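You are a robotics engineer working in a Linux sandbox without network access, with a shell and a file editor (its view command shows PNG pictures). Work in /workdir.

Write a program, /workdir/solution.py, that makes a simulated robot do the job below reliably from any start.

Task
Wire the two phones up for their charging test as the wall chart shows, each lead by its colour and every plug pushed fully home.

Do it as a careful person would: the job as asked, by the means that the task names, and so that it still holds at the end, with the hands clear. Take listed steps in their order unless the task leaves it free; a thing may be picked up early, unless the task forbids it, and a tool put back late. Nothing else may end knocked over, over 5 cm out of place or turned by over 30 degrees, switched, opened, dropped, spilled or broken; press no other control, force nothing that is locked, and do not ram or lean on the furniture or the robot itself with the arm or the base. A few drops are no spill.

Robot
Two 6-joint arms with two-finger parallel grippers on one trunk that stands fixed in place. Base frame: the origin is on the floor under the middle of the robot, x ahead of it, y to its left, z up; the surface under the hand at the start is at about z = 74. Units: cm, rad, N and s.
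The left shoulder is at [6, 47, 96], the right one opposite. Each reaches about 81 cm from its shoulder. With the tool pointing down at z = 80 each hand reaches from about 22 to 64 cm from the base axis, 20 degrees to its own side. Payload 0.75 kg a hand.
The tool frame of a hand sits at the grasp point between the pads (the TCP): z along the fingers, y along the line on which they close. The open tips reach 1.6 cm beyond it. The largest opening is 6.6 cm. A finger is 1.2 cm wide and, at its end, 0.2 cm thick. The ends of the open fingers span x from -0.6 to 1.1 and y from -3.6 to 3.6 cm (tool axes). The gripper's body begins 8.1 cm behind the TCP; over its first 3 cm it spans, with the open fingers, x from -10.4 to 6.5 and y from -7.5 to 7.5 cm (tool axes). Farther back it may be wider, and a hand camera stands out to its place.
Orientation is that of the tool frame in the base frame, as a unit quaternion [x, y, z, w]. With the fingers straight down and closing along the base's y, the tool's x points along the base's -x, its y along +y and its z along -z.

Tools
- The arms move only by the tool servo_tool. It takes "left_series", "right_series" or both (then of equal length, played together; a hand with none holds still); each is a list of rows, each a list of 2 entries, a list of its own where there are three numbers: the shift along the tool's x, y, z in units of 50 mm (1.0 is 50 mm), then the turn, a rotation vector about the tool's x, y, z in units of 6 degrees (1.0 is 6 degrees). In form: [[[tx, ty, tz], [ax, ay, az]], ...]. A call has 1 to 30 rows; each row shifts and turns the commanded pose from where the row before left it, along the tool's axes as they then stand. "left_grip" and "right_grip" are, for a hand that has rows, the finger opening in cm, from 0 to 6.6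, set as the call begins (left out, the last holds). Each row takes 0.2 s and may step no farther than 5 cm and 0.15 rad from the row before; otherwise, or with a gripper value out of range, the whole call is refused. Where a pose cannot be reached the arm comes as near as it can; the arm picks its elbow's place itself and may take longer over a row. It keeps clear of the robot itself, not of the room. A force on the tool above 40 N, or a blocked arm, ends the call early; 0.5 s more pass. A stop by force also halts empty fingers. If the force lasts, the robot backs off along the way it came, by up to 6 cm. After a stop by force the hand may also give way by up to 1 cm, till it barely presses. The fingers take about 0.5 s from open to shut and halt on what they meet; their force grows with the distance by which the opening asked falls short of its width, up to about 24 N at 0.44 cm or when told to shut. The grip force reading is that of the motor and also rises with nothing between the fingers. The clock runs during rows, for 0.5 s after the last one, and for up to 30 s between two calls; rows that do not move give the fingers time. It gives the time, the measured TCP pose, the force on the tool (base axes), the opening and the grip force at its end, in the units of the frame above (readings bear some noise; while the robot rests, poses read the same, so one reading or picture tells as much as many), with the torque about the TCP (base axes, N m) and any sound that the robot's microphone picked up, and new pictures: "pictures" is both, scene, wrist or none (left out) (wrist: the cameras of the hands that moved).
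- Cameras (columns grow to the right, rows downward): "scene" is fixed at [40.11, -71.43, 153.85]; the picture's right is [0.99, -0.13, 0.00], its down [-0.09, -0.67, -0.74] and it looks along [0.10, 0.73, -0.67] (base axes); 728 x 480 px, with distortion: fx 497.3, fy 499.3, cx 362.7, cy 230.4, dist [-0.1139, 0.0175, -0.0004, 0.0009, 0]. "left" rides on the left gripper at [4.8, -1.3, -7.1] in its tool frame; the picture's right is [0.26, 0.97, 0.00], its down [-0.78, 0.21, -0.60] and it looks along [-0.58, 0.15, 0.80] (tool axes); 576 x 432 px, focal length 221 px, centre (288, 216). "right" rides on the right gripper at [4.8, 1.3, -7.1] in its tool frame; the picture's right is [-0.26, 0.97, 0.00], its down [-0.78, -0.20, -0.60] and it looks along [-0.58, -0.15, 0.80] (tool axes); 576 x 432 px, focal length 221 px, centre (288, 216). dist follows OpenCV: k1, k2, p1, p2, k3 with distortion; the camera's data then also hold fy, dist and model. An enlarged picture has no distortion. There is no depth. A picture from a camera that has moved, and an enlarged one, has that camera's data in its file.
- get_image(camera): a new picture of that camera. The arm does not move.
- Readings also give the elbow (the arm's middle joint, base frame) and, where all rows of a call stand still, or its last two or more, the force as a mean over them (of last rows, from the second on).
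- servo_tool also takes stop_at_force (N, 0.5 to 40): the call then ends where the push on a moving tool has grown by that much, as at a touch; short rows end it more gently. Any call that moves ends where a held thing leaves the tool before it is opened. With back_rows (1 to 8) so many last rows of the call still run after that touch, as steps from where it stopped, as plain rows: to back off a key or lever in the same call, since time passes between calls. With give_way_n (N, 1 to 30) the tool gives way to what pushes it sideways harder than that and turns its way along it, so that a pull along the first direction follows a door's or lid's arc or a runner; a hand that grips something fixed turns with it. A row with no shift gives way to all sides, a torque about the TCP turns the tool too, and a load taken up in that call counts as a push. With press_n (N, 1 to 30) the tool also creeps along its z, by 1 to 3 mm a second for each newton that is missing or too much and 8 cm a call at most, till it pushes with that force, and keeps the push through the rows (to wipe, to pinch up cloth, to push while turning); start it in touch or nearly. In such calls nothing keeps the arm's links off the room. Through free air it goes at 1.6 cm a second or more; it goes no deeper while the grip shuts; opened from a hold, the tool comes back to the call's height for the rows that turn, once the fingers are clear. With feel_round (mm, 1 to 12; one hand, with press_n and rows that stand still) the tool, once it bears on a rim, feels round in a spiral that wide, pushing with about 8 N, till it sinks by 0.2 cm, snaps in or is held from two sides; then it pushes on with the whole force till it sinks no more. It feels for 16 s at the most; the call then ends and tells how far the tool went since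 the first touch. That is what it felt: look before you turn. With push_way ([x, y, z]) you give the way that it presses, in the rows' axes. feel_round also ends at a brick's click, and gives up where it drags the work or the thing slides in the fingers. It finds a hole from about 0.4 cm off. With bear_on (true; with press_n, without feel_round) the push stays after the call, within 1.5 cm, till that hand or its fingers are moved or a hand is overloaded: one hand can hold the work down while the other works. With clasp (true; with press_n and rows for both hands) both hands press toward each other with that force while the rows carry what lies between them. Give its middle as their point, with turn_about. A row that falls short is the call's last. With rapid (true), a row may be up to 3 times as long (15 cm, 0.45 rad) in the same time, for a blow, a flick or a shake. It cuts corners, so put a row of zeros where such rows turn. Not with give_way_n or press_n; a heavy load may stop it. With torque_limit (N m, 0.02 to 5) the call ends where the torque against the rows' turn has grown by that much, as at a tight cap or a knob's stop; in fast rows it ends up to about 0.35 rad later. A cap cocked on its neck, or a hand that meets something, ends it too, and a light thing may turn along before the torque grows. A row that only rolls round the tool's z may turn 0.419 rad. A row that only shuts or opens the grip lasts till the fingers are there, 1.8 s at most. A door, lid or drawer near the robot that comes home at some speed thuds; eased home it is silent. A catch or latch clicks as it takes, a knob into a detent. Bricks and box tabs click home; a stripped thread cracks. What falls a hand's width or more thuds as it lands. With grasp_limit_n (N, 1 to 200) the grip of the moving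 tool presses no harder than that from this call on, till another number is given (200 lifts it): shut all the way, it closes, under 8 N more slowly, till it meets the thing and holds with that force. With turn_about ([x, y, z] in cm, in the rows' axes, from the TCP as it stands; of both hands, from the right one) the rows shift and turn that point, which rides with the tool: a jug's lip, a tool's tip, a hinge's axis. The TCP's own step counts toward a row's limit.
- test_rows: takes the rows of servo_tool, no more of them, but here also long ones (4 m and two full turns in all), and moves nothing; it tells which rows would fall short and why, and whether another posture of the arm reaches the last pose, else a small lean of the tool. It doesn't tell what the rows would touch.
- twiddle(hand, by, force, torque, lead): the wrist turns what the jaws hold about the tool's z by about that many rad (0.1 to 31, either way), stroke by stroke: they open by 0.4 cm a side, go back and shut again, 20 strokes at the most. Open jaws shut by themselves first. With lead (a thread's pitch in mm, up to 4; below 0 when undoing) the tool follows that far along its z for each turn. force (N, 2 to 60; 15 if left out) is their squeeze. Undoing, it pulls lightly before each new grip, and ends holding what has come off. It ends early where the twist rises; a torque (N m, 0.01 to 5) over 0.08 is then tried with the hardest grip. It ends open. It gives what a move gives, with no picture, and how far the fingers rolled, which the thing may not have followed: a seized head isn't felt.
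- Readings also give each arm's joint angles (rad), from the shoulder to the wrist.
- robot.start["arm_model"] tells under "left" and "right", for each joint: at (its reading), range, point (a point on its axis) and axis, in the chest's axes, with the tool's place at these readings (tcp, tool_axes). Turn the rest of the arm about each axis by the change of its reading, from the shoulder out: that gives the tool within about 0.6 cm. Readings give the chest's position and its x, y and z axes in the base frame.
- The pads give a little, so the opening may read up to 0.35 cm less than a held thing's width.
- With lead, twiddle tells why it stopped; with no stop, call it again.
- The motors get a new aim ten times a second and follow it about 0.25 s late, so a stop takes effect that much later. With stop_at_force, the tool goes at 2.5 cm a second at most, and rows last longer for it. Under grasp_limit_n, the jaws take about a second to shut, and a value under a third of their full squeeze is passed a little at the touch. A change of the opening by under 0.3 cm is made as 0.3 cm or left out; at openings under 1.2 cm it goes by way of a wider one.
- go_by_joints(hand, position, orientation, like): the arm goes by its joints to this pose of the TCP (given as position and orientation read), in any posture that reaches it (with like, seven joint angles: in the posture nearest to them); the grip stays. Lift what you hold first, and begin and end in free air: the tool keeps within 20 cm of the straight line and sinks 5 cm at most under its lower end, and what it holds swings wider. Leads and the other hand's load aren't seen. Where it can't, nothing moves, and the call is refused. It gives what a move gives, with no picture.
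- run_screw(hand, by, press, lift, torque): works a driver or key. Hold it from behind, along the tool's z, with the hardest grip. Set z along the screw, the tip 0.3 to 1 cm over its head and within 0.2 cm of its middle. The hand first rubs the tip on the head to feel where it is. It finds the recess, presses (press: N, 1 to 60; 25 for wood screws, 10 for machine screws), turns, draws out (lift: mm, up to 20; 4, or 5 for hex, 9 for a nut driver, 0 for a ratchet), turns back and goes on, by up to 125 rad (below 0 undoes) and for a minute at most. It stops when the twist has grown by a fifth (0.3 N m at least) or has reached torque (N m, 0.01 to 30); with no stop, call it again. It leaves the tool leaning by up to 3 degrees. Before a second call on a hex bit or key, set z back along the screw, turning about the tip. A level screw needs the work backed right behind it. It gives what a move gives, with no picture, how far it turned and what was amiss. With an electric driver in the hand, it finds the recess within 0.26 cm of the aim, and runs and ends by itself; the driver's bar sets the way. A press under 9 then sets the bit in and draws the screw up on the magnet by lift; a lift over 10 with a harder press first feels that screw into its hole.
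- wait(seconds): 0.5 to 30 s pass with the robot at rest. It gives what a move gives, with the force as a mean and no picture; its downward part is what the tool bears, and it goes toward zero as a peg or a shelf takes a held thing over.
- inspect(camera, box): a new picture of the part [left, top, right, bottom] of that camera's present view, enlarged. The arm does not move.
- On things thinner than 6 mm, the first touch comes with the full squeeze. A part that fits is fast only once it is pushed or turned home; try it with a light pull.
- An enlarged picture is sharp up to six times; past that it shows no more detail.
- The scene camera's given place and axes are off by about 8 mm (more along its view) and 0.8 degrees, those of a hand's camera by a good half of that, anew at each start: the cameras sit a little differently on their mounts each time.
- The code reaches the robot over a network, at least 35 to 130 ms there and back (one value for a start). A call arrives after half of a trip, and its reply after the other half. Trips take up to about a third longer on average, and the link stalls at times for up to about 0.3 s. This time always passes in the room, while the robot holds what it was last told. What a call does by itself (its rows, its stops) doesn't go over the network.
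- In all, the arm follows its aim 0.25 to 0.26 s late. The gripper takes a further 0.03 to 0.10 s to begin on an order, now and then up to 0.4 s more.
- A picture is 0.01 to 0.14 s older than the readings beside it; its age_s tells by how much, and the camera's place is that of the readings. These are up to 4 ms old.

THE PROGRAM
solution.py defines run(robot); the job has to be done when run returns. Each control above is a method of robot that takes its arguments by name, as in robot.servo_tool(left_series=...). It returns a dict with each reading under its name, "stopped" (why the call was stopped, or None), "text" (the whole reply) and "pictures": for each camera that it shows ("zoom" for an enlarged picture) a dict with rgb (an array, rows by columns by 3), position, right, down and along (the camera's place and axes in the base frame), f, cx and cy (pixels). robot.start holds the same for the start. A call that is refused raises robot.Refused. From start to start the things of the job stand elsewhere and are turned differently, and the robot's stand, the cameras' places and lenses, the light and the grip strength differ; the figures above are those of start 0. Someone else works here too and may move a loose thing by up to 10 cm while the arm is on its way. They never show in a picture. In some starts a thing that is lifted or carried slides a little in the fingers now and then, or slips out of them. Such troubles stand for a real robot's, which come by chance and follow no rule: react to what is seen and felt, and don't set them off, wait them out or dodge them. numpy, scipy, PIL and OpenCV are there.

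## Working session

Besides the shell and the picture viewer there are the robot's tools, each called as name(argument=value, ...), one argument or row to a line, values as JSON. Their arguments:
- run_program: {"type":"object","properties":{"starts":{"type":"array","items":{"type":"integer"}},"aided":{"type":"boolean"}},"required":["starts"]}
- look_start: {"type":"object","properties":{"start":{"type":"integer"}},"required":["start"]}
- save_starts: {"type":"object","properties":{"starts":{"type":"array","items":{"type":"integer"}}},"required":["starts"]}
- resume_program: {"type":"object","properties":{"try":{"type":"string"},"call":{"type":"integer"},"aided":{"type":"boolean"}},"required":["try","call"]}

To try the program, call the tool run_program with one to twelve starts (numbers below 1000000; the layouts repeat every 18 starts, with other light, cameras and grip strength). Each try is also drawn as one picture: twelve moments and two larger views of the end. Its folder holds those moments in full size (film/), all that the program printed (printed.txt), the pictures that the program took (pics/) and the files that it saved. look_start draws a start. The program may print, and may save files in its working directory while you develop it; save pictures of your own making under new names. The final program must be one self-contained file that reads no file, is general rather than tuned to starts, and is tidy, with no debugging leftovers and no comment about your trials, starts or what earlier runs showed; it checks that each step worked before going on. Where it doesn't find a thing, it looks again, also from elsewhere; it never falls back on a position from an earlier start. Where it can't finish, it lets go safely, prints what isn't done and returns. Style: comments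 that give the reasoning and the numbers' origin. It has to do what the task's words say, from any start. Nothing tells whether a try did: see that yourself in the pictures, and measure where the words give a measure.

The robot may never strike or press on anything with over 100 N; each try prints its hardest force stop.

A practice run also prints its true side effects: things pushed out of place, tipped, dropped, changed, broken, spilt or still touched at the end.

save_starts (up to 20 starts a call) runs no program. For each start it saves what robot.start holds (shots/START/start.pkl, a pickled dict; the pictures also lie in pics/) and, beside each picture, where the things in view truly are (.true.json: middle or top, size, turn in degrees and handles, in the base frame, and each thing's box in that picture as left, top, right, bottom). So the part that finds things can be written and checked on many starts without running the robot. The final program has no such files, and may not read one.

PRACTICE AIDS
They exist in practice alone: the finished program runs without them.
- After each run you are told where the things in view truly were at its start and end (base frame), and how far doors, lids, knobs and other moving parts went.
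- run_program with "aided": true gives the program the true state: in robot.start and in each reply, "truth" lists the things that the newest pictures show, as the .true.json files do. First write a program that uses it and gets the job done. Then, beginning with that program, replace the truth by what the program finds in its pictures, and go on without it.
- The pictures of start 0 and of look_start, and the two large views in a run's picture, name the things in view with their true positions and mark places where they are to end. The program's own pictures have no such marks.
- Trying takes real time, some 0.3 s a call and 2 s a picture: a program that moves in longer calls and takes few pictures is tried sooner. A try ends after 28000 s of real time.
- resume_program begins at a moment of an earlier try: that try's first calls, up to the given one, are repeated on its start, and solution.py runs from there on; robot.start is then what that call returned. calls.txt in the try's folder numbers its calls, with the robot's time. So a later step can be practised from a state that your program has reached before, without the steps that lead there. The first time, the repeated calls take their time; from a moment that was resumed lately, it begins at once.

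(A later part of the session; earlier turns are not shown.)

```bash
cd /workdir && sed -n 1,300p src/50_hand.py
```

```text
# ---------------------------------------------------------------------------
# The leads' ends, and a hand that handles them.
# ---------------------------------------------------------------------------


class End:
    """One end of a lead, and the socket that the wall chart gives it."""

    def __init__(self, colour, shape, device, socket):
        self.colour, self.shape, self.device, self.socket = colour, shape, device, socket
        self.place = shift(0, *SOCKETS[device][socket])
        self.partner = None  # the lead's other end
        self.wing = 1 if shape is BANANA else -1  # its lead hangs to the left of the meter's middle, or to the right
        self.roll = 0  # degrees: a round pin goes in at any roll, which frees the hand to lean sideways
        self.hand, self.pitch = None, None  # how it was put in
        self.home = False
        self.moves, self.setbacks = 0, 0
        self.trouble = "it was not tried"

    def __str__(self):
        return f"{self.colour} {self.shape.name} plug into {self.device} {self.socket}"

    def outline(self, view, where):
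        """The plug's edges that can be seen past the fingers."""
        outline = self.shape.outline(view, where, PLUG_WEIGHTS[self.colour])
        points = carry(where, outline.points)
        # A black plug has no edge to show where a black finger is behind it.
        return outline[~(view.over_fingers(points) if self.colour == "black" else view.behind_fingers(points, 0.03))]

    def outline_at_socket(self, view, where):
        """Without the shoulder, which is lost against a socket of the plug's own colour."""
        outline = self.outline(view, where)
        return outline if self.shape is WIDE else outline[outline.points[:, 0] < -0.5]

    def grip(self, pitch):
        """The tool's pose in the plug's frame: finger ends level with its underside, well behind the shoulder."""
        axes = hand_axes(pitch)
        corner = np.array([0.85 - self.shape.length, 0, -self.shape.height / 2])
        return pose(corner - carry(axes, FINGER_NEAR), axes[:3, :3])


DOWN = np.array([0.0, 0.0, -1.0])
CARRY_HEIGHT = 7.0  # of a plug's axis: over the plugs that are in, yet no long fall if it slips
LOOKOUT_HEIGHT = 11.0  # from here the camera sees the row of sockets under the shut fingers

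# The hand as balls (x, y, z, radius) in tool axes: the fingers' backs and
# knuckles, the rail that they slide on, the two cameras and the wrist.
HAND_BALLS = np.array(
    [(-0.19 - 0.36 * back, y * (1 + 0.25 * back), 1.6 - back, 0.0) for back in range(7) for y in (-0.8, 0.8)]
    + [(x, y, -6.0, 1.9) for x in (-1, 1) for y in (-1.8, 1.8)] + [(0, y, -9.8, 2.2) for y in (-5.4, -2, 2, 5.4)]
    + [(4.8, 0, -8.5, 1.9), (-8.2, 0, -10, 2.6), (-4.5, 0, -11, 2.3), (0, 0, -13, 3.5), (0, 0, -19, 3.5)])
BULKY = HAND_BALLS[:, 3] > 0


def hands_apart(tools, other):
    """The gaps (cm) between a hand at each of these poses and the other one."""
    middles = carry_all(tools, HAND_BALLS[:, :3])
    return np.min([np.linalg.norm(middles - middle, axis=-1) - HAND_BALLS[:, 3] - radius
                   for middle, radius in zip(carry(other, HAND_BALLS[:, :3]), HAND_BALLS[:, 3])], axis=(0, -1))


class Hand(Arm):
    """An arm at work on the bench.

    Its readings are off by degrees and centimetres, in a way of its own. So
    it keeps its own idea of where the devices are, and renews that from close
    by, where it sees the plug and the socket in one picture.
    """

    def __init__(self, robot, side, ends):
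        super().__init__(robot, side)
        self.ends = ends
        self.sign = 1 if side == "left" else -1
        self.parking = shift(28, 38 * self.sign, 104) @ hand_axes(90)
        self.ready = self.joints_for(shift(35, 15 * self.sign, 98) @ hand_axes(90))
        self.parked = False
        self.devices = {}  # poses by name
        self.surveyed = set()  # the devices that this hand has seen for itself
        self.held = None  # the plug's pose in the tool's frame
        self.drag = np.zeros(6)  # the load that the joints' friction alone shows
        self.pressing = np.zeros(6)  # the force and torque last asked for
        self.way_back = []

    # -- Getting about --------------------------------------------------------

    def go(self, *targets, **options):
        if not self.travel(*targets, **options):
            raise Setback("the arm was held up on its way")

    def rise(self):
        """Back away from the devices and up, from wherever the hand is."""
        x, _, z = self.tool[:3, 3]
        if z < 92:
            back = shift(x=-min(3.0, max(0.0, x - 40))) @ self.tool
            self.move(shift(z=1.5) @ back, shift(x=-1, z=94 - z) @ back, step=2.5)

    def park(self):
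        for _ in range(3):
            if not self.parked:
                self.rise()
                self.parked = self.travel(shift(30, self.tool[1, 3], 102) @ hand_axes(90), self.parking, grip=FULL_OPEN)

    def clearance(self, tools, balls=HAND_BALLS):
        """The least gap (cm) between the hand at this pose, or at each of many, and a device."""
        middles = carry_all(np.asarray(tools), balls[:, :3])
        gaps = []
        for name, where in self.devices.items():
            for box in DEVICE_BOXES[name]:
                outside = np.maximum(carry(inverse(where), middles) @ box[:, :3].T + box[:, 3], 0)
                gaps.append(np.linalg.norm(outside, axis=-1) - balls[:, 3])
        return np.min(gaps, axis=(0, -1))

    def ease_of(self, *targets):
        """How well the arm can take these poses: 1 at best, 0 or less if it cannot."""
        worst, angles = 1.0, self.ready
        for target in targets:
            if worst > 0:
                angles = self.chain.posture(target, angles)
                worst = min(worst, self.chain.ease(angles))
        return worst

    # -- Looking --------------------------------------------------------------

    def look_from(self, x, y, z, axes):
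        """Bring the camera to this place, or as near as the arm can, and give its whole picture."""
        self.rise()
        for nearer in (0, 5, 10, 15, 20):
            target = pose((x - nearer / 2, y + nearer * self.sign, z) - carry(axes, self.mount[:3, 3]), axes[:3, :3])
            if self.ease_of(target) > 0.1:
                self.travel(target, rest=2, grip=FULL_OPEN)
                break
        return self.picture()

    def level(self, name):
        """A device's pose, set level on the table."""
        return upright(*self.devices[name][:2, 3], TABLE, heading(self.devices[name]))

    def look_down(self, x, y):
        """A view from high above (x, y), set right by the device that shows best in it.

        From up there the readings misplace things by up to 3 cm. The camera is
        mounted 15 degrees askew, which the hand's roll takes out.
        """
        picture = self.look_from(x, y, 111, hand_axes(93) @ turn("z", 15 * self.sign))
        view, most = self.view_of(picture), 40
        for name in self.surveyed:
            outline_of = self.device_outline(name)
            guess = slide_outline(view, outline_of, turned(self.devices[name], 4, 1), 4.0, 0.3, (-2, 0, 2))
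            fit = fit_outline(view, outline_of, guess, spread(1.5, 4), 0.5)
            keep(fit); note(self, "above", name, six(inverse(self.devices[name]) @ fit.pose), fit.share, fit.count)  #dev
            if fit.share > 0.6 and fit.count > most:
                self.mend, most = self.level(name) @ inverse(fit.pose), fit.count
        return self.view_of(picture)

    def socket(self, end):
        return self.devices[end.device] @ end.place @ turn("x", end.roll)

    def device_outline(self, name, plugs=()):
        """A device's edges that neither the fingers nor these (shape, pose) plugs hide."""
        def outline_of(view, where):
            outline = DEVICE_OUTLINES[name]
            points = carry(where, outline.points)
            hidden = view.behind_fingers(points, 0.12)
            for shape, place in plugs:
                for solid in (*shape.solids.values(), shape.cord()):
                    hidden |= view.behind(points, solid, place, 0.08)
            return outline[~hidden]
        return outline_of

    def spot_device(self, view, name):
        """Seek a device all over a whole picture. True if it is found."""
        outline_of = self.device_outline(name)
        # The supply's front is narrow, so its colours tell little of how it is turned.
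        guesses = turned(rough_device(view, name), *((6, 4) if name == "supply" else (4, 3)))
        # The distance is the least sure, so the fit is begun from several.
        starts = [slide_outline(view, outline_of, guesses, 2.1, 0.3, [depth]) for depth in (0, -1.5, 1.5, -3, 3, 4.5)]
        fit = max((fit_outline(view, outline_of, start, spread(1.5, (4, 4, 5)), 0.5) for start in starts),
                  key=lambda fit: fit.share)
        keep(fit); note(self, "spot", name, six(fit.pose), fit.share, fit.count)  #dev
        found = fit.share > 0.58 and fit.count > 65
        if found:
            self.devices[name] = fit.pose
            self.surveyed.add(name)
        return found

    def survey(self, names, y):
        """Find these devices, looking at their fronts from y first and then from elsewhere."""
        for aside in (0, 14, -14, 26, -26):
            missing = [name for name in names if name not in self.surveyed]
            if missing and -16 <= (y + aside) * self.sign <= 45:
                axes = hand_axes(58 if (y + aside) * self.sign < 15 else 68)
                view = self.view_of(self.look_from(29, y + aside, 101, axes))
                for name in missing:
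                    self.spot_device(view, name)

    def see_plug(self, end, guess, reach):
        """Look closely for a plug that lies within `reach` cm of `guess`, and give its pose."""
        view = self.look_at(carry(guess, end.shape.box), reach + 0.2)
        depth = min(reach, 2.0)
        start = slide_outline(view, end.outline, turned(guess, 8, 1), reach, min(0.17, reach / 14), (-depth, 0, depth))
        # It lies flat, but at the first look the readings may have the table tilted by some degrees.
        fit = fit_outline(view, end.outline, start, spread(1.0, (2 * depth, 2 * depth, 8)), 0.3)
        fit = fit_outline(view, end.outline, fit.pose, spread(0.3, (depth, depth, 3)), 0.06, any_colour=True)
        keep(fit); note(self, "plug", six(fit.pose), "off", (fit.pose - guess)[:3, 3], fit.share, fit.count)  #dev
        if fit.share < 0.55 or fit.count < 25:
            raise Setback("the plug is not where it was")
        return fit.pose

    def check_opening(self, end):
        # The pads give by about 0.12 cm.
        if abs(self.opening - (end.shape.width - 0.12)) > 0.2:
            note(self, "opening", self.opening)  #dev
            raise Setback("the plug is not in the fingers")

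    def fit_held(self, view, outline_of, guess, reach):
        """Between flat pads the plug can only slide along them and pivot."""
        trust = spread((reach, reach / 5, reach), (4 * reach, 12 * reach, 4 * reach))
        fit = fit_outline(view, outline_of, guess, trust, 0.12, any_colour=True)
        keep(fit)  #dev
        change = inverse(self.held) @ inverse(view.tool) @ fit.pose  #dev
        if np.abs(twist(change) * [1, 1, 1, 3, 3, 3]).max() > 0.12 or fit.share < 0.75: note(self, "held change", six(change), fit.share, fit.count, self.opening)  #dev
        if fit.share > 0.5 and fit.count >= 12:
            self.held = inverse(view.tool) @ fit.pose
        return fit.share > 0.5

    def find_held(self, end):
        """Measure afresh how the plug sits in the fingers, where all of its outline shows. Gives the view."""
        self.check_opening(end)
        view = self.look_at(carry(self.tool @ self.held, end.shape.box), 0.6)
        guesses = turned(view.tool @ self.held, 4, 6, "y", (-end.shape.length / 2, 0, 0))
        start = slide_outline(view, lambda *where: end.outline(*where) + end.shape.rim, guesses, 0.5, 0.05,
                              (-0.4, 0, 0.4), any_colour=True)
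        if not self.fit_held(view, end.outline, start, 0.4):
            raise Setback("the plug cannot be made out in the fingers")
        return view

    def tip(self, end):
        """The pose of the held plug's tip in the socket's frame."""
        return inverse(self.socket(end)) @ self.tool @ self.held @ shift(x=end.shape.tip)

    def front(self, end):
        """The part of the device's front round this end's socket."""
        return carry(self.devices[end.device] @ end.place, spots(0, (-8, 8), (-3.8, 3.0)))

    def see_device(self, view, name, reach, plugs):
        """Renew a device's pose, which is known to `reach` cm, from a close view past these (shape, pose) plugs."""
        outline_of, guess = self.device_outline(name, plugs), self.devices[name]
        start = slide_outline(view, outline_of, turned(guess, 4, reach > 1.5), reach, reach / 10,
                              np.linspace(-reach, reach, 5))
        fit = fit_outline(view, outline_of, start, spread(reach, 0.5 + 1.2 * reach), max(0.15, reach / 4))
        keep(fit); self.fit = (round(fit.share, 2), fit.count)  #dev
        if fit.share > 0.55 and fit.count >= 8:
            self.devices[name] = fit.pose
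        elif fit.count > 30 * fit.share or reach > 1.5:
            note(self, "socket lost", fit.share, fit.count)  #dev
            raise Setback("the device is not where it was")

    def plugs_in(self, name):
        return [(end.shape, self.socket(end)) for end in self.ends if end.home and end.device == name]

    def see_socket(self, end, reach, follow=True):
        """Measure the device anew, `follow` small shifts of the held plug, and give the tip's pose."""
        self.check_opening(end)
        view = self.look_at(np.vstack([carry(self.tool @ self.held, end.shape.box), self.front(end)]))
        if follow and not self.fit_held(view, end.outline_at_socket, view.tool @ self.held, 0.15):
            raise Miss("the plug has shifted in the fingers")
        self.see_device(view, end.device, reach, self.plugs_in(end.device) + [(end.shape, view.tool @ self.held)])
        tip = self.tip(end)
        note(self, "tip", six(tip), self.fit)  #dev
        return tip

    def see_seated(self, end, higher):
        """Look at a plug that was put in. Gives its pose in the socket's frame, or None if it is gone."""
        self.rise()
        hover = shift(z=higher) @ self.hover(self.socket(end) @ end.grip(end.pitch))
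        self.go(shift(z=3) @ hover, hover, rest=2, grip=FULL_OPEN)
        view = self.look_at(self.front(end), 1.5)
        self.see_device(view, end.device, 2.5, self.plugs_in(end.device))
        view = self.look_at(carry(self.socket(end), end.shape.box), 2.5)
        self.see_device(view, end.device, 0.2, self.plugs_in(end.device))
        # Its tip keeps the plug at the socket; it may stand out, and a short tip lets it sag or lean.
        play, fits = 5 / end.shape.tip, []
        trust = spread((0.4, 0.06, 0.06), (3, play, play))
        for out, sag, lean in [(0, 0, 0), *spots((0.1, 0.5 * end.shape.tip), (0, -2 * play), (-2 * play, 0, 2 * play))]:
            guess = self.socket(end) @ turn("z", lean) @ turn("y", sag) @ shift(x=-out)
            fits.append(fit_outline(view, end.outline_at_socket, guess, trust, 0.25, any_colour=True))
            if fits[-1].share > 0.85:
                break
        fit = max(fits, key=lambda fit: fit.share)
        keep(fit); note(self, "SEATED", end, six(inverse(self.socket(end)) @ fit.pose), fit.share, fit.count, self.fit)  #dev
        return inverse(self.socket(end)) @ fit.pose if fit.share > 0.55 else None

    # -- Taking a plug --------------------------------------------------------

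    @staticmethod
    def hover(taking):
        """Back along the fingers from a grip: the camera sees little that is straight below the hand."""
        return shift(z=2.5) @ taking @ shift(z=-6.5)
```

```bash
cd /workdir && sed -n 300,600p src/50_hand.py
```

```text
    def taking_merit(self, taking):
        """How good this pose is for taking a plug from the table: 1 at best, 0 or less if impossible."""
        merit, hover = min(1.0, self.clearance(taking) / 2.0), self.hover(taking)
        return min(merit, self.ease_of(shift(z=8) @ hover, hover, taking)) if merit > 0 else 0.0

    def putting_merit(self, end, pitch):
        """The same for putting the plug in with a grip at this pitch. It sits best in the fingers at 56 degrees."""
        grip = end.grip(pitch)
        seated = self.socket(end) @ grip
        # Shut on a plug that is home, the fingers are 0.7 cm from the front at best; the rest should keep 2 cm off.
        merit = min(1.0, self.clearance(seated) / 0.7, self.clearance(shift(x=-2) @ seated, HAND_BALLS[BULKY]) / 2.0)
        if merit > 0:
            merit = min(merit, self.ease_of(self.lookout(end, inverse(grip)), shift(x=-6) @ seated, seated))
        return max(0.0, merit) * (1 - abs(pitch - 56) / 80) * (1 - abs(end.roll) / 120)

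    def close_on(self, plug, grip, way, see):
        """Come along `way` to this grip on the plug and shut the fingers. see(pose) gives the plug's pose anew."""
        aim = pose(-2.2 * way) @ plug @ grip
        for attempt in range(4):
            if not self.arrive(aim, way, 3.0):
                raise Setback("the arm was held up on its way to the plug")
            plug = see(plug)
            ahead, aside, above = carry(inverse(plug) @ self.tool, FINGER_NEAR) - carry(grip, FINGER_NEAR)
            note(self, "take", np.array([ahead, aside, above]), six(inverse(plug) @ self.tool @ inverse(grip)), self.load[:3])  #dev
            # More than 8 N upward is the table, or a cord under the fingers: it is no use to aim lower.
            down = self.load[2] > 8
            if attempt and abs(ahead) < 0.33 and abs(aside) < 0.5 and (abs(above) < 0.3 or down and above < 0.55):
                break
            # Aimed a little into the table, so that it stops the fingers at the right height.
            aim = displaced(self.aim, difference(self.tool, shift(z=above + 0.15 if down else -0.1) @ plug @ grip))
        self.held = inverse(self.tool) @ plug
        self.held[1, 3] = 0
        if self.load[2] > 11:
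            # Fingers that press hard on the mat stick to it as they shut.
            self.move(self.sprung(self.aim, self.load * (1 - 7 / self.load[2])), rest=1)
        if not self.play([], grip=0, rest=5):
            self.play([], grip=0, rest=5)
        return plug

    def grasp(self, end, plug, pitch):
        """Take hold of the plug that was seen lying at `plug`. Gives the pose where it was."""
        grip = end.grip(pitch)
        hover = self.hover(plug @ grip)
        self.rise()
        self.go(shift(z=8) @ hover, hover, rest=2, grip=end.shape.width + 1.8)
        return self.close_on(self.see_plug(end, plug, 3.4), grip, DOWN, lambda last: self.see_plug(end, last, 0.8))

    def grasp_at_socket(self, end, depth):
        """Take hold of a plug whose shoulder is at this depth. Set by the socket, the fingers square the plug."""
        def see(_):
            self.see_device(self.look_at(self.front(end)), end.device, 1.0, self.plugs_in(end.device))
            return self.socket(end) @ shift(x=depth)
        grip = end.grip(end.pitch)
        self.play([], grip=end.shape.width + 2.4, rest=2)
        # From behind, which keeps the fingers off the supply's knobs.
        self.close_on(self.socket(end) @ shift(x=depth), grip, (self.socket(end) @ grip)[:3, 2], see)

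    def check_grip(self, end):
        view = self.find_held(end)
        if overlaid(view, end.shape, view.tool @ self.held):
            raise Setback("another cord lies across the plug")

    def lift(self, back=0.0):
        """Take the gripped plug off the table, first drawing it `back` cm out from under what may lie on it."""
        self.relax()
        out = pose(-back * (self.tool @ self.held)[:3, 0]) @ self.aim
        self.move(shift(z=0.8) @ self.aim, shift(z=1.0) @ out, shift(z=3.2) @ out, step=1.0, rest=2)

    def carry_to(self, goal):
        """Carry the lifted plug to this pose of the tool, far enough back to pass the devices."""
        lift = max(0.0, TABLE + CARRY_HEIGHT - (self.tool @ self.held)[2, 3])
        balls = np.vstack([HAND_BALLS, np.r_[carry(self.held, (1.0, 0, 0)), 1.0]])
        for back in (0, 3, 6, 9):
            lifted = shift(-min(back, 3), 0, lift) @ self.tool
            between = shift(x=-back) @ displaced(lifted, difference(lifted, goal) / 2)
            way = [lifted, between, goal] if back else [lifted, goal]
            gaps = self.clearance(route(lifted, way, 2.0), balls)
            if gaps.min() > min(3.0, gaps[-1] - 0.3):
                break
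        # Tipped down, the wrist stays bent where the arm would otherwise not get through.
        way = [max((tool @ turn("y", degrees) for degrees in (0, 10, 20)),
                   key=lambda tipped: min(0.3, self.ease_of(tipped))) for tool in way[:-1]]
        self.go(*way, goal, step=2.0, rest=2)

    def let_go(self, end):
        """Open the fingers and take them up and back. Going back, the hand drifts sideways by a centimetre."""
        back = -(self.tool @ self.held)[:3, 0]
        self.play([], grip=end.shape.width + 2.4, rest=3)
        self.held = None
        self.move(pose(0.6 * back) @ shift(z=1.8) @ self.aim, pose(3.5 * back) @ shift(z=5) @ self.aim, rest=2)

    def put_down(self, end, plug):
        """Lay the held plug on the table at this pose. The fingers are opened whatever happens."""
        try:
            if self.opening > 0.3:
                lying = plug @ inverse(self.held)
                self.carry_to(shift(z=CARRY_HEIGHT - 1) @ lying)
                self.move(displaced(self.aim, difference(self.tool, shift(z=0.2) @ lying)), step=1.0, rest=2)
        finally:
            self.let_go(end)

    # -- Putting it in --------------------------------------------------------

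    def lookout(self, end, held):
        return self.socket(end) @ shift(-end.shape.tip - 5.5, 0, LOOKOUT_HEIGHT - end.place[2, 3]) @ inverse(held)

    def tool_at(self, end, depth, offset=(0, 0)):
        """The tool's pose with the plug square to its socket, its tip `depth` cm inside and `offset` (y, z) aside."""
        return self.socket(end) @ shift(depth - end.shape.tip, *offset) @ inverse(self.held)

    def approach(self, end, depth, offset=(0, 0)):
        if self.clearance(self.tool_at(end, end.shape.tip)) < 0.15:
            raise Setback("the plug has slid too far in the fingers")
        aim = displaced(self.aim, difference(self.tool, self.tool_at(end, depth, offset)))
        if not self.arrive(aim, self.socket(end)[:3, 0], 2.0):
            raise Setback("the arm was held up before the socket")

    def bring(self, end):
        """Carry the plug that was just lifted to 4.5 cm before its socket."""
        self.carry_to(self.lookout(end, self.held))
        self.see_socket(end, 2.5, follow=False)
        self.go(self.tool_at(end, -4.5), step=1.5)

    def slip(self, end):
        """The way (y, z of the socket) in which the tip slides over the front when it is driven against it.

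        The arm is stiff along itself and soft across, so it gives way sideways.
        """
        rates = self.socket(end)[:3, :3].T @ self.chain.forward(self.angles)[1][:3]
        give = rates @ (rates / STIFFNESS).T
        return unit(-give[1:, 0] / give[0, 0])

    def sweep(self, end, across):
        """Let the tip slide over the hole, `across` cm beside its middle, so that it drops in.

        The hole leaves 0.5 mm all round, less than the arm can be placed to. A
        slide finds it from 1.2 mm beside its line and anywhere along it.
        Gives the tip's pose in the socket's frame.
        """
        along = self.slip(end)
        aside = np.array([-along[1], along[0]])
        offset = across * aside - 0.28 * along
        for _ in range(6):
            # Come in by stages: the depth is the least certain of what is seen.
            first = self.tip(end)[0, 3] < -1.5
            self.approach(end, -0.9 if first else -0.45, offset)
            tip = self.see_socket(end, 0.6 if first else 0.4)
            miss = offset - tip[1:3, 3]
            if (abs(miss @ aside) < 0.1 and abs(miss @ along) < 0.16 and -0.7 < tip[0, 3] < -0.1
                    and np.abs(twist(tip)[3:]).max() < np.radians(2)):
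                break
        self.drag, axes = self.load, self.socket(end)[:3, :3]
        steps = np.arange(0.13, 0.85 - tip[0, 3], 0.13)
        self.play([pose(axes @ (step, *(miss * min(1.0, step / 0.4)))) @ self.aim for step in steps], rest=3)
        tip = self.see_socket(end, 0.4)
        note(self, "SWEEP", across, along, tip[:3, 3], axes.T @ (self.load - self.drag)[:3])  #dev
        if np.hypot(*tip[1:3, 3]) > 0.35 or (tip[0, 3] < 0.35 and tip[1:3, 3] @ along > 0.2):
            raise Miss("the tip slid past the hole")
        return tip

    def bear(self, point, force, wiggle=()):
        """Press with `force` (N) at `point`, beyond the joints' drag. `wiggle`: degrees to roll the wrist by, in turn.

        The readings scatter by 1.5 N, so only part of what they show amiss is made good at a time.
        """
        wanted = self.wrench(point, force)
        aim = self.sprung(self.aim, wanted - self.pressing + 0.6 * (self.pressing + self.load - self.drag))
        self.pressing = wanted
        return self.move(*(aim @ turn("z", degrees) for degrees in wiggle), aim, step=1.2, rest=3)

    def push_home(self, end, tip, enough=17):
        """Push straight, harder by steps, till the plug is heard to snap in, or is seen home under `enough` N.

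        A plug snaps at 13 to 16 N, and the supply and the holder slide at about
        17. The wiggle takes off some friction, and leaning down adds to their grip.
        """
        self.pressing, self.sounds, start = self.drag - self.load, [], self.socket(end)
        # By 11.5 N a tip that is in the hole has gone on by a quarter of its length; one on the rim has not.
        least = min(tip[0, 3] + 0.14 * end.shape.tip, 0.6 * end.shape.tip)
        for force in (7, 10, 11.5, 13, 14, 15, 16, 17, 18.5, 20, 22):
            # In the hole's mouth the tip is steered to the middle.
            axes = self.socket(end)[:3, :3]
            sideways = -axes[:, 1:] @ unit(tip[1:3, 3]) if tip[0, 3] < 0.25 else DOWN
            went = self.bear(carry(self.socket(end), tip[:3, 3]), force * axes[:, 0] + 2.0 * sideways, (3, -3, 3, -3))
            if any("snap" in sound for sound in self.sounds):
                note(self, "push", force, tip[:3, 3], self.socket(end)[:3, :3].T @ (self.load - self.drag)[:3], True)  #dev
                return
            tip = self.see_socket(end, 0.5)
            slid = (inverse(start) @ self.socket(end))[0, 3]
            note(self, "push", force, tip[:3, 3], self.socket(end)[:3, :3].T @ (self.load - self.drag)[:3], "slid", slid)  #dev
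            # Short of its catch, a plug stands out by 0.2 cm.
            if force >= enough and tip[0, 3] > end.shape.tip - 0.07:
                return
            if slid > 1.0:
                raise Setback("the device slides away before the plug is home")
            if not went or (force > 11 and tip[0, 3] < least) or (force > 8 and tip[0, 3] < 0.12):
                break
        raise Miss("the plug does not go in")

    def draw_out(self, end):
        """Back off from the socket, to where the plug hangs free."""
        self.relax()
        out = min(self.tip(end)[0, 3], -3.0)
        self.move(displaced(self.aim, difference(self.tool, self.tool_at(end, out))), step=0.7, rest=2)

    def put_in(self, end):
        for across in (0, 0.1, -0.1, 0.19, -0.19, 0.04):
            # From here the plug's shoulder shows against the plain front, below the socket.
            self.approach(end, -2.5)
            self.find_held(end)
            self.see_socket(end, 1.2, follow=False)
            try:
                return self.push_home(end, self.sweep(end, across))
            except Miss as miss:
                note(self, "MISS", miss)  #dev
                self.draw_out(end)
        raise Setback("the plug does not go in")

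    def put_back_in(self, end):
        """Push a loosened plug home, or else put it in anew. One that was not out past its catch makes no sound."""
        try:
            self.relax()
            self.drag = np.zeros(6)
            self.push_home(end, self.see_socket(end, 0.6, follow=False), 14)
        except Miss as miss:
            note(self, "MISS", miss)  #dev
            self.draw_out(end)
            self.put_in(end)

    # -- Holding the meter down -----------------------------------------------

    def holds(self):
        """Tool poses within reach that set the fingers' ends on the meter's top, and their y on the meter."""
        depth, half, height = DEVICE_SIZES["meter"]
        places = spots(np.linspace(2.5, depth - 2, 5), np.linspace(2 - half, half - 2, 9), height)
        points, shoulder = carry(self.devices["meter"], places), self.chain.points[1]
        outward = np.degrees(np.arctan2(*(points.mean(0) - shoulder)[1::-1]))
        tools = []
        for inward, pitch, roll in spots((-15, 0, 15, 30, 45, 60), (20, 30, 42, 55), (-60, -30, 0, 30, 60)):
            axes = turn("z", outward - self.sign * inward) @ hand_axes(pitch) @ turn("z", roll)
            tools += [pose(point, axes[:3, :3]) for point in points - carry(axes, FINGER_NEAR)]
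        tools, sides = np.array(tools), np.resize(places[:, 1], len(tools))
        # The wrist is 20 cm behind the TCP; at 60.6 cm from the shoulder the elbow is straight.
        near = np.linalg.norm(tools[:, :3, 3] - 20 * tools[:, :3, 2] - shoulder, axis=1) < 59
        return tools[near], sides[near]

    def best_hold(self, end, other, holds):
        """Where to press on the meter while the other hand is at `other`: (merit up to 1, tool pose or None).

        The nearer to the plug's line, the less the meter can turn about the fingers.
        """
        tools, sides = holds
        if len(tools):
            gaps = np.minimum(hands_apart(tools, other), 1.5 + self.clearance(tools, HAND_BALLS[BULKY]))
            askew = np.abs(tools[:, 2, 1]) + np.abs(tools[:, 2, 2] + 0.67)
            merits = np.minimum(gaps, 5.0) / 5.0 * (1 - np.abs(sides - end.place[1, 3]) / 50 - askew / 5)
            for index in np.argsort(-merits)[:60]:
                if gaps[index] > 1.0 and self.ease_of(*self.hold_way(tools[index])) > 0.15:
                    self.gap = gaps[index]  #dev
                    return merits[index], tools[index]
        return 0.0, None

    def hold_way(self, tool):
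        """From its own side and from above, over the supply's top."""
        above = shift(z=4.0) @ tool
        return [shift(-3, 14 * self.sign, 10) @ above, shift(z=5) @ above @ shift(z=-3), above, tool]

    def hold_down(self, tool):
        """Set the shut fingers on the meter and press down with 20 N, which trebles its grip on the mat."""
        self.parked = False
        self.way_back = self.hold_way(tool)[-2::-1]
        self.go(*self.way_back[::-1], grip=0)
        self.move(shift(z=-3.0) @ tool, step=0.7, rest=2)
        note(self, "hold touch", difference(self.tool, self.aim)[:3], self.load[:3], self.gap)  #dev
        self.drag, self.pressing = np.zeros(6), -self.load
        for _ in range(2):
            self.bear(carry(self.tool, FINGER_NEAR), 20 * DOWN)
        note(self, "hold", difference(tool, self.tool)[:3], self.load[:3])  #dev
        if self.load[2] < 12 or abs(self.tool[2, 3] - tool[2, 3]) > 4:
            raise Setback("the other hand cannot hold the meter down")

    def release(self):
        self.relax()
        self.move(shift(z=3) @ self.aim)
        self.parked = self.travel(*self.way_back, self.parking)
```

```bash
cd /workdir && cat src/55_overview.py src/60_job.py
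```

```text
# ---------------------------------------------------------------------------
# The bench from above: which plug should go in next, and where one can wait.
# ---------------------------------------------------------------------------

CORD = 37.0  # its length between the plugs' sleeves


def bow(first, second):
    """Points along a lead whose plugs are at these poses. The cord is stiff and takes a smooth bow."""
    tails = [carry(plug, (-3.5, 0, 0)) for plug in (first, second)]
    out = 0.6 * np.sqrt(max(CORD ** 2 - np.sum((tails[0] - tails[1]) ** 2), 100))
    t = np.linspace(0, 1, 40)[:, None]
    return ((1 - t) ** 3 * tails[0] + 3 * t * (1 - t) ** 2 * (tails[0] - out * first[:3, 0])
            + 3 * t ** 2 * (1 - t) * (tails[1] - out * second[:3, 0]) + t ** 3 * tails[1])


def waist(plug):
    """Where the fingers take a plug."""
    return carry(plug, (-1.6, 0, 0))


class Overview:
    """The loose plugs as a hand sees them from above.

    The cord of a plug that is in hangs over the bench, and a finger that
    presses it down levers that plug loose. So no plug should be left to lie
    where another one's cord will hang. And a lead of the left wing must not
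    get linked with one of the right: they are too short for that.
    """

    def __init__(self, hand, x, y):
        self.hand = hand
        self.devices = {name: hand.level(name) for name in hand.devices}
        self.plan = Plan(hand.look_down(x, y))
        self.plugs = {}  # poses by end
        self.crowded = {}  # by end: is another cord in the fingers' way?
        waiting = [end for end in hand.ends if not end.home and end.device in self.devices]
        for colour in sorted({end.colour for end in waiting}):
            ends = sorted((end for end in waiting if end.colour == colour), key=lambda end: self.socket(end)[1, 3])
            found = self.loose_plugs(ends[0], y)
            for rank, end in enumerate(ends):
                fitting = sorted((plug for plug in found if plug[0] is end.shape), key=lambda plug: plug[1][1, 3])
                if fitting:
                    # Of two banana plugs the left one goes to the left socket, so the lead isn't twisted.
                    _, self.plugs[end], self.crowded[end] = (
                        fitting[rank] if len(fitting) == len(ends) == 2
                        else min(fitting, key=lambda plug: abs(plug[1][1, 3] - self.socket(end)[1, 3])))

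    def socket(self, end):
        return self.devices[end.device] @ end.place

    def for_hand(self, hand, where):
        """A pose of this overview as that hand's readings would have it. Both hands know the meter."""
        if hand is self.hand or "meter" not in self.devices:
            return where
        return hand.level("meter") @ inverse(self.devices["meter"]) @ where

    def loose_plugs(self, end, y):
        """The plugs of this end's colour near y, each checked in an enlarged picture: (shape, pose, crowded)."""
        solids = [(box_solid((-0.8, -half - 0.8, 0), (depth + 0.8, half + 0.8, height + 0.5)), self.devices[name])
                  for name, (depth, half, height) in DEVICE_SIZES.items() if name in self.devices]
        solids += [(box_solid((-4.5, -1.6, -1.5), (0, 1.6, 1.5)), self.socket(other))
                   for other in self.hand.ends if other.home]
        found = []
        for middle in self.plan.plugs(end.colour, solids)[:4]:
            if abs(middle[1, 3] - y) < 30 and len(found) < 2 - end.partner.home:
                view, fits = self.hand.look_at(carry(middle, spots((-3, 3), (-3, 3), 0))), {}
                for rival in {end.shape: end, end.partner.shape: end.partner}.values():
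                    guess = middle @ shift(x=rival.shape.length / 2)
                    start = slide_outline(view, rival.outline, turned(guess, 6, 2), 0.8, 0.08, (-2, 0, 2))
                    fits[rival.shape] = fit_outline(view, rival.outline, start, spread(1.0, (3, 3, 8)), 0.3)
                shape, fit = max(fits.items(), key=lambda item: item[1].share)
                keep(fit); note(self.hand, "loose", end.colour, shape.name, six(fit.pose), [round(f.share, 2) for f in fits.values()], fit.count, crowded(view, shape, fit.pose), overlaid(view, shape, fit.pose))  #dev
                if fit.share > 0.55 and fit.count > 45:
                    lying = upright(*fit.pose[:2, 3], TABLE + shape.height / 2, heading(fit.pose))
                    found.append((shape, lying, crowded(view, shape, fit.pose)))
        return found

    def course(self, end):
        """Points under this end's cord, once the plug is in."""
        socket = self.socket(end)
        far = self.plugs.get(end.partner, self.socket(end.partner) if end.partner.device in self.devices else socket)
        return np.vstack([carry(socket, spots(-np.arange(13.0), 0, 0)), bow(socket, far)])

    def beyond(self, end, y):
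        """The loose plugs of the other wing that this end would be past, or abreast of, at y."""
        return [other for other, plug in self.plugs.items()
                if other.wing != end.wing and end.wing * (y - plug[1, 3]) < 1]

    def tangle(self):
        """Two ends, of the left and of the right wing, whose plugs lie past each other; or None."""
        return next(((end, other) for end, plug in self.plugs.items() for other in self.beyond(end, plug[1, 3])
                     if end.wing > 0 and end.moves + other.moves < 2), None)

    def upper(self, first, second):
        """Of two ends whose leads cross, the one that is on top: it can be lifted back across the other.

        The lead beneath shows as two pieces that touch the other's colour.
        """
        x, y, _ = (self.plugs[first] + self.plugs[second])[:3, 3] / 2
        self.hand.look_down(26, y)
        colours = colour_maps(self.hand.look_at(spots((x - 22, x - 3), (y - 8, y + 8), TABLE)))
        masks, pieces = [(colours[end.colour] > 0.5).astype(np.uint8) for end in (first, second)], []
        for own, other in (masks, masks[::-1]):
            _, labels, sizes, _ = cv2.connectedComponentsWithStats(own)
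            touching = np.unique(labels[own * cv2.dilate(other, np.ones((11, 11))) > 0])
            pieces.append(np.sum(sizes[touching, cv2.CC_STAT_AREA] > 60))
        note(self.hand, "UPPER", first, second, pieces)  #dev
        return first if pieces[0] < pieces[1] else second

    def covered_by(self, end):
        """The other leads' plugs that this end's cord would hang over or shut in, unless moved twice already."""
        shut_in = self.beyond(end, self.socket(end)[1, 3])
        return [other for other, plug in self.plugs.items() if other.colour != end.colour and other.moves < 2
                and (other in shut_in or nearest(waist(plug), self.course(end)) < 3.0)]

    def side(self, end):
        """1 if this end goes to the left of its partner, else -1."""
        order = list(SOCKETS)
        return 1 if order.index(end.device) < order.index(end.partner.device) else -1

    def hindrance(self, end):
        """0 if this end can go in now. Worst of all is to carry it across its own lead."""
        crossing = (end.partner in self.plugs
                    and self.side(end) * (self.socket(end)[1, 3] - self.plugs[end.partner][1, 3]) < 5)
        return 6 * crossing + 2 * (self.crowded[end] and end.moves < 2) + len(self.covered_by(end))

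    def spots_for(self, end, pull, shunned=()):
        """Poses at which this end's plug can wait, the best first.

        They are bare all round, off the cords of the `shunned` ends, on its own wing and near
        to where it lies; `pull` (0 to 1) says how far nearness to its socket counts instead.
        """
        plug, socket = self.plugs[end], self.socket(end)
        places = spots(np.arange(34, 50.0), np.arange(-42, 43.0), plug[2, 3])
        waists = places - (1.6, 0, 0)
        worth = np.min([self.plan.room(waists) - 1.2] + [self.plan.room(waists + (x, 0, 0)) for x in (-2.5, 3)], axis=0)
        worth = 2 * np.minimum(worth, 1.8)
        for other in self.hand.ends:
            limits = [self.plugs[other][1, 3]] if other in self.plugs else []
            if other.colour != end.colour and other.device in self.devices and (other.home or other in shunned):
                worth += np.minimum(nearest(waists, self.course(other)), 4.5)
                limits.append(self.socket(other)[1, 3])
            for y in limits if other.wing != end.wing else ():
                worth += 2 * np.clip(end.wing * (places[:, 1] - y), -3, 3)
        if end.partner in self.plugs:
            worth += np.clip(self.side(end) * (places[:, 1] - self.plugs[end.partner][1, 3]), -4, 4)
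        worth -= (1 - 0.7 * pull) * np.linalg.norm(places - plug[:3, 3], axis=1) / 6
        worth -= pull * np.abs(places[:, 1] - socket[1, 3]) / 12
        return [upright(*places[index], heading(socket)) for index in np.argsort(-worth)[:300:3]]


# ---------------------------------------------------------------------------
# The job.
# ---------------------------------------------------------------------------


def wall_chart():
    """The leads' ends in pairs, each with its socket."""
    ends = [End("red", BANANA, "meter", "PLUS"), End("red", BANANA, "supply", "PLUS"),
            End("black", BANANA, "supply", "MINUS"), End("black", BANANA, "meter", "MINUS"),
            End("blue", WIDE, "meter", "OUT B"), End("blue", SMALL, "holder", "blue phone"),
            End("white", WIDE, "meter", "OUT A"), End("white", SMALL, "holder", "white phone")]
    for index, end in enumerate(ends):
        end.partner = ends[index ^ 1]
    return ends


# Each hand watches over the leads between the meter and the device on its own side.
OWN_DEVICE = {"left": "supply", "right": "holder"}
MOST_SETBACKS = 6


class Job:
    def __init__(self, robot):
        self.ends = wall_chart()
        self.hands = [Hand(robot, side, self.ends) for side in ("left", "right")]
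        for hand, twin in zip(self.hands, self.hands[::-1]):
            hand.twin = twin
            hand.calibrate(robot.start["pictures"][hand.side])
        self.watcher = self.hands[0]  # the hand on whose side the work goes on
        self.end = None  # the end in hand

    def use(self, hand):
        """Only one arm moves about over the bench at a time."""
        hand.twin.park()
        hand.parked = False
        return hand

    def waiting(self):
        return [end for end in self.ends if not end.home and end.setbacks < MOST_SETBACKS]

    # -- Choosing -------------------------------------------------------------

    def survey(self):
        """Each hand finds the meter and the device on its own side, and takes the other's word for the third."""
        for hand in (self.watcher.twin, self.watcher):
            names = {"meter", OWN_DEVICE[hand.side]}
            if not hand.surveyed >= names:
                self.use(hand).survey(sorted(names), 10 * hand.sign)
        for hand in self.hands:
            for name in hand.twin.surveyed - hand.surveyed:
                hand.devices[name] = hand.twin.devices[name]

    def options(self, hand):
        """The waiting ends on this hand's side whose plugs it sees: (hindrance, end, overview)."""
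        ends = [end for end in self.waiting() if OWN_DEVICE[hand.side] in (end.device, end.partner.device)]
        known = [hand.devices[name][1, 3] for name in ("meter", OWN_DEVICE[hand.side]) if name in hand.devices]
        for x, aside in ((39.5, 0), (46, 0), (32, 0), (42, -14), (42, 14)) if ends and known else ():
            # Two thirds of the way from the meter to the other device, which then shows between the fingers.
            overview = Overview(self.use(hand), x, (known[0] + 2 * known[-1]) / 3 + (aside - 2) * hand.sign)
            seen = [end for end in ends if end in overview.plugs]
            if seen:
                note(hand, "OPTIONS", [(e.colour, e.device, int(overview.hindrance(e))) for e in seen])  #dev
                return [(overview.hindrance(end) + 0.6 * end.setbacks, end, overview) for end in seen]
        for end in ends:
            end.setbacks += 2
            end.trouble = "the plug or its device is not to be seen"
        return []

    def ways(self, hand, end):
        """The ways in which this hand can put this end in, with the other one's help at the meter.

        Each is (merit, pitch, roll), the best first. Under 40 degrees of pitch
        the hand's camera would sweep the table.
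        """
        ways, helper = [], hand.twin
        if end.device in hand.surveyed:
            holds = helper.holds() if end.device == "meter" else None
            for roll in (0, -15, 15, -30, 30) if end.shape.round else (0,):
                end.roll = roll
                for pitch in range(40, 77, 6):
                    merit = hand.putting_merit(end, pitch)
                    if merit > 0 and holds:
                        hold_merit, _ = helper.best_hold(end, helper.socket(end) @ end.grip(pitch), holds)
                        merit = np.sqrt(merit) * (0.1 + hold_merit)
                    if merit > 0:
                        ways.append((merit, pitch, roll))
            end.roll = 0
        return sorted(ways, reverse=True)

    def best_way(self, end, ways, overview, plug):
        """Of both hands' ways, the best for a plug that lies at `plug`: (merit, hand, pitch, roll)."""
        best = (0.0, None, 0, 0)
        for hand in self.hands:
            where, takings = overview.for_hand(hand, plug), {}
            for merit, pitch, roll in ways[hand]:
                if merit > best[0]:
                    if pitch not in takings:
                        takings[pitch] = np.sqrt(max(0.0, hand.taking_merit(where @ end.grip(pitch))))
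                    if merit * takings[pitch] > best[0]:
                        best = (merit * takings[pitch], hand, pitch, roll)
        return best

    # -- Doing ----------------------------------------------------------------

    def seat(self, hand, end, push):
        """Run `push` on the held plug, with the other hand on the meter if it goes there, and let go."""
        helper, hold = hand.twin, None
        if end.device == "meter":
            _, hold = helper.best_hold(end, helper.socket(end) @ inverse(hand.held), helper.holds())
        try:
            if hold is not None:
                helper.hold_down(hold)
            push(end)
            end.home, end.hand = True, hand
        finally:
            hand.relax()
            if not end.home:
                hand.draw_out(end)
            if hold is not None:
                helper.release()
        hand.let_go(end)

    def plug_in(self, hand, end, overview):
        plug = overview.for_hand(hand, overview.plugs[end])
        try:
            plug = self.use(hand).grasp(end, plug, end.pitch)
            hand.lift()
            hand.check_grip(end)
            hand.bring(end)
            self.seat(hand, end, hand.put_in)
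        finally:
            if hand.held is not None:
                # A bare spot gives the next try a better start.
                places = (overview.for_hand(hand, place) for place in overview.spots_for(end, 0))
                hand.put_down(end, next((place for place in places
                                         if hand.taking_merit(place @ end.grip(end.pitch)) > 0.1), plug))

    def lay_aside(self, end, overview, places, will_do=lambda place: True):
        """Move a plug to the first of these places that will do, with whichever hand can."""
        self.end = end
        end.moves += 1
        grips = [(hand, pitch) for hand in (overview.hand, overview.hand.twin) for pitch in (64, 56, 76, 88, 48, 40)
                 if hand.taking_merit(overview.for_hand(hand, overview.plugs[end]) @ end.grip(pitch)) > 0.05]
        for place in filter(will_do, places):
            for hand, pitch in grips:
                plug, goal = (overview.for_hand(hand, where) for where in (overview.plugs[end], place))
                if hand.taking_merit(goal @ end.grip(pitch)) > 0.1:
                    note(hand, "ASIDE", end, six(plug), six(goal), pitch)  #dev
                    try:
                        goal[2, 3] = self.use(hand).grasp(end, plug, pitch)[2, 3]
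                        hand.lift(3.0 if overview.crowded[end] else 0.0)
                    finally:
                        if hand.held is not None:
                            hand.put_down(end, goal)
                    return
        raise Setback("the plug cannot be reached")

    def connect(self, end, overview):
        """Put this end's plug in, or else clear the way for that."""
        self.end, covered, tangle = end, overview.covered_by(end), overview.tangle()
        if tangle:
            upper = overview.upper(*tangle)
            return self.lay_aside(upper, overview, overview.spots_for(upper, 0))
        if overview.crowded[end] and end.moves < 2:
            return self.lay_aside(end, overview, overview.spots_for(end, 0))
        if covered:
            return self.lay_aside(covered[0], overview, overview.spots_for(covered[0], 0, (end, end.partner)))
        ways = {hand: self.ways(hand, end) for hand in self.hands}
        ideal = max((way[0] for way in sum(ways.values(), [])), default=0)
        merit, hand, end.pitch, end.roll = self.best_way(end, ways, overview, overview.plugs[end])
        note(overview.hand, "PLAN", end, merit, hand and hand.side, end.pitch, end.roll, ideal)  #dev
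        # A way that is far worse than the ideal one is not worth the move that it saves.
        if merit > 0.4 * ideal / (1 + end.moves):
            return self.plug_in(hand, end, overview)
        if not ideal or end.moves > 4:
            raise Setback("the socket cannot be reached with the plug")
        end.roll = 0

        def will_do(place):
            # Let go, the plug swings away from its partner by up to 40 degrees as the lead straightens.
            swung = place @ turn("z", 35 * overview.side(end))
            return all(self.best_way(end, ways, overview, plug)[0] > 0.5 * ideal for plug in (place, swung))
        return self.lay_aside(end, overview, overview.spots_for(end, 1), will_do)

    def step(self):
        """Do the least hindered end, staying on one side of the bench while that goes well."""
        self.survey()
        options = []
        for hand in (self.watcher, self.watcher.twin):
            if not any(option[0] == 0 for option in options):
                options += self.options(hand)
        if options:
            _, end, overview = min(options, key=lambda option: option[0])
            self.watcher = overview.hand
            self.connect(end, overview)

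    def check(self, end):
        """Look whether this plug is still home and square, and push it home again if it is not. True if it was."""
        self.survey()
        self.end, hand = end, self.use(end.hand)
        depths = []
        for seen in (hand.see_seated(end, higher) for higher in (0, 3)):
            if seen is not None:
                # A USB plug that is home has 0.15 cm and some degrees of play.
                if seen[0, 3] > -0.22 and seen[0, 0] > np.cos(np.radians(9)):
                    return True
                depths.append(seen[0, 3])
        end.trouble = "it has come loose"
        end.setbacks += 1
        if depths:
            hand.grasp_at_socket(end, np.mean(depths))
        end.home = False
        try:
            if depths:
                self.seat(hand, end, hand.put_back_in)
        finally:
            if hand.held is not None:
                hand.put_down(end, hand.level(end.device) @ shift(-8, end.place[1, 3], end.shape.height / 2))
        return False

    def attempt(self, action, *arguments):
        """Run one step. After a setback the devices are sought anew, as one of them may have been moved."""
        self.end = None
        try:
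            return action(*arguments)
        except Setback as setback:
            note(self.hands[0], "SETBACK", self.end, setback)  #dev
            for end in [self.end] if self.end else self.waiting():
                end.setbacks += 1
                end.trouble = str(setback)
            for hand in self.hands:
                hand.surveyed.clear()
            return False

    def do(self):
        for _ in range(4):
            while self.waiting():
                self.attempt(self.step)
            seated = sorted((end for end in self.ends if end.home),
                            key=lambda end: (end.hand.parked, end.hand.socket(end)[1, 3]))
            doubtful = [end for end in seated if not self.attempt(self.check, end)]
            if not doubtful:
                break
        for hand in self.hands:
            hand.park()
        for end in self.ends:
            if not end.home or end in doubtful:
                print(f"Not done: {end}: {end.trouble}.")


def run(robot):
    robot = Log(robot)  #dev
    Job(robot).do()
    finish(robot)  #dev
```

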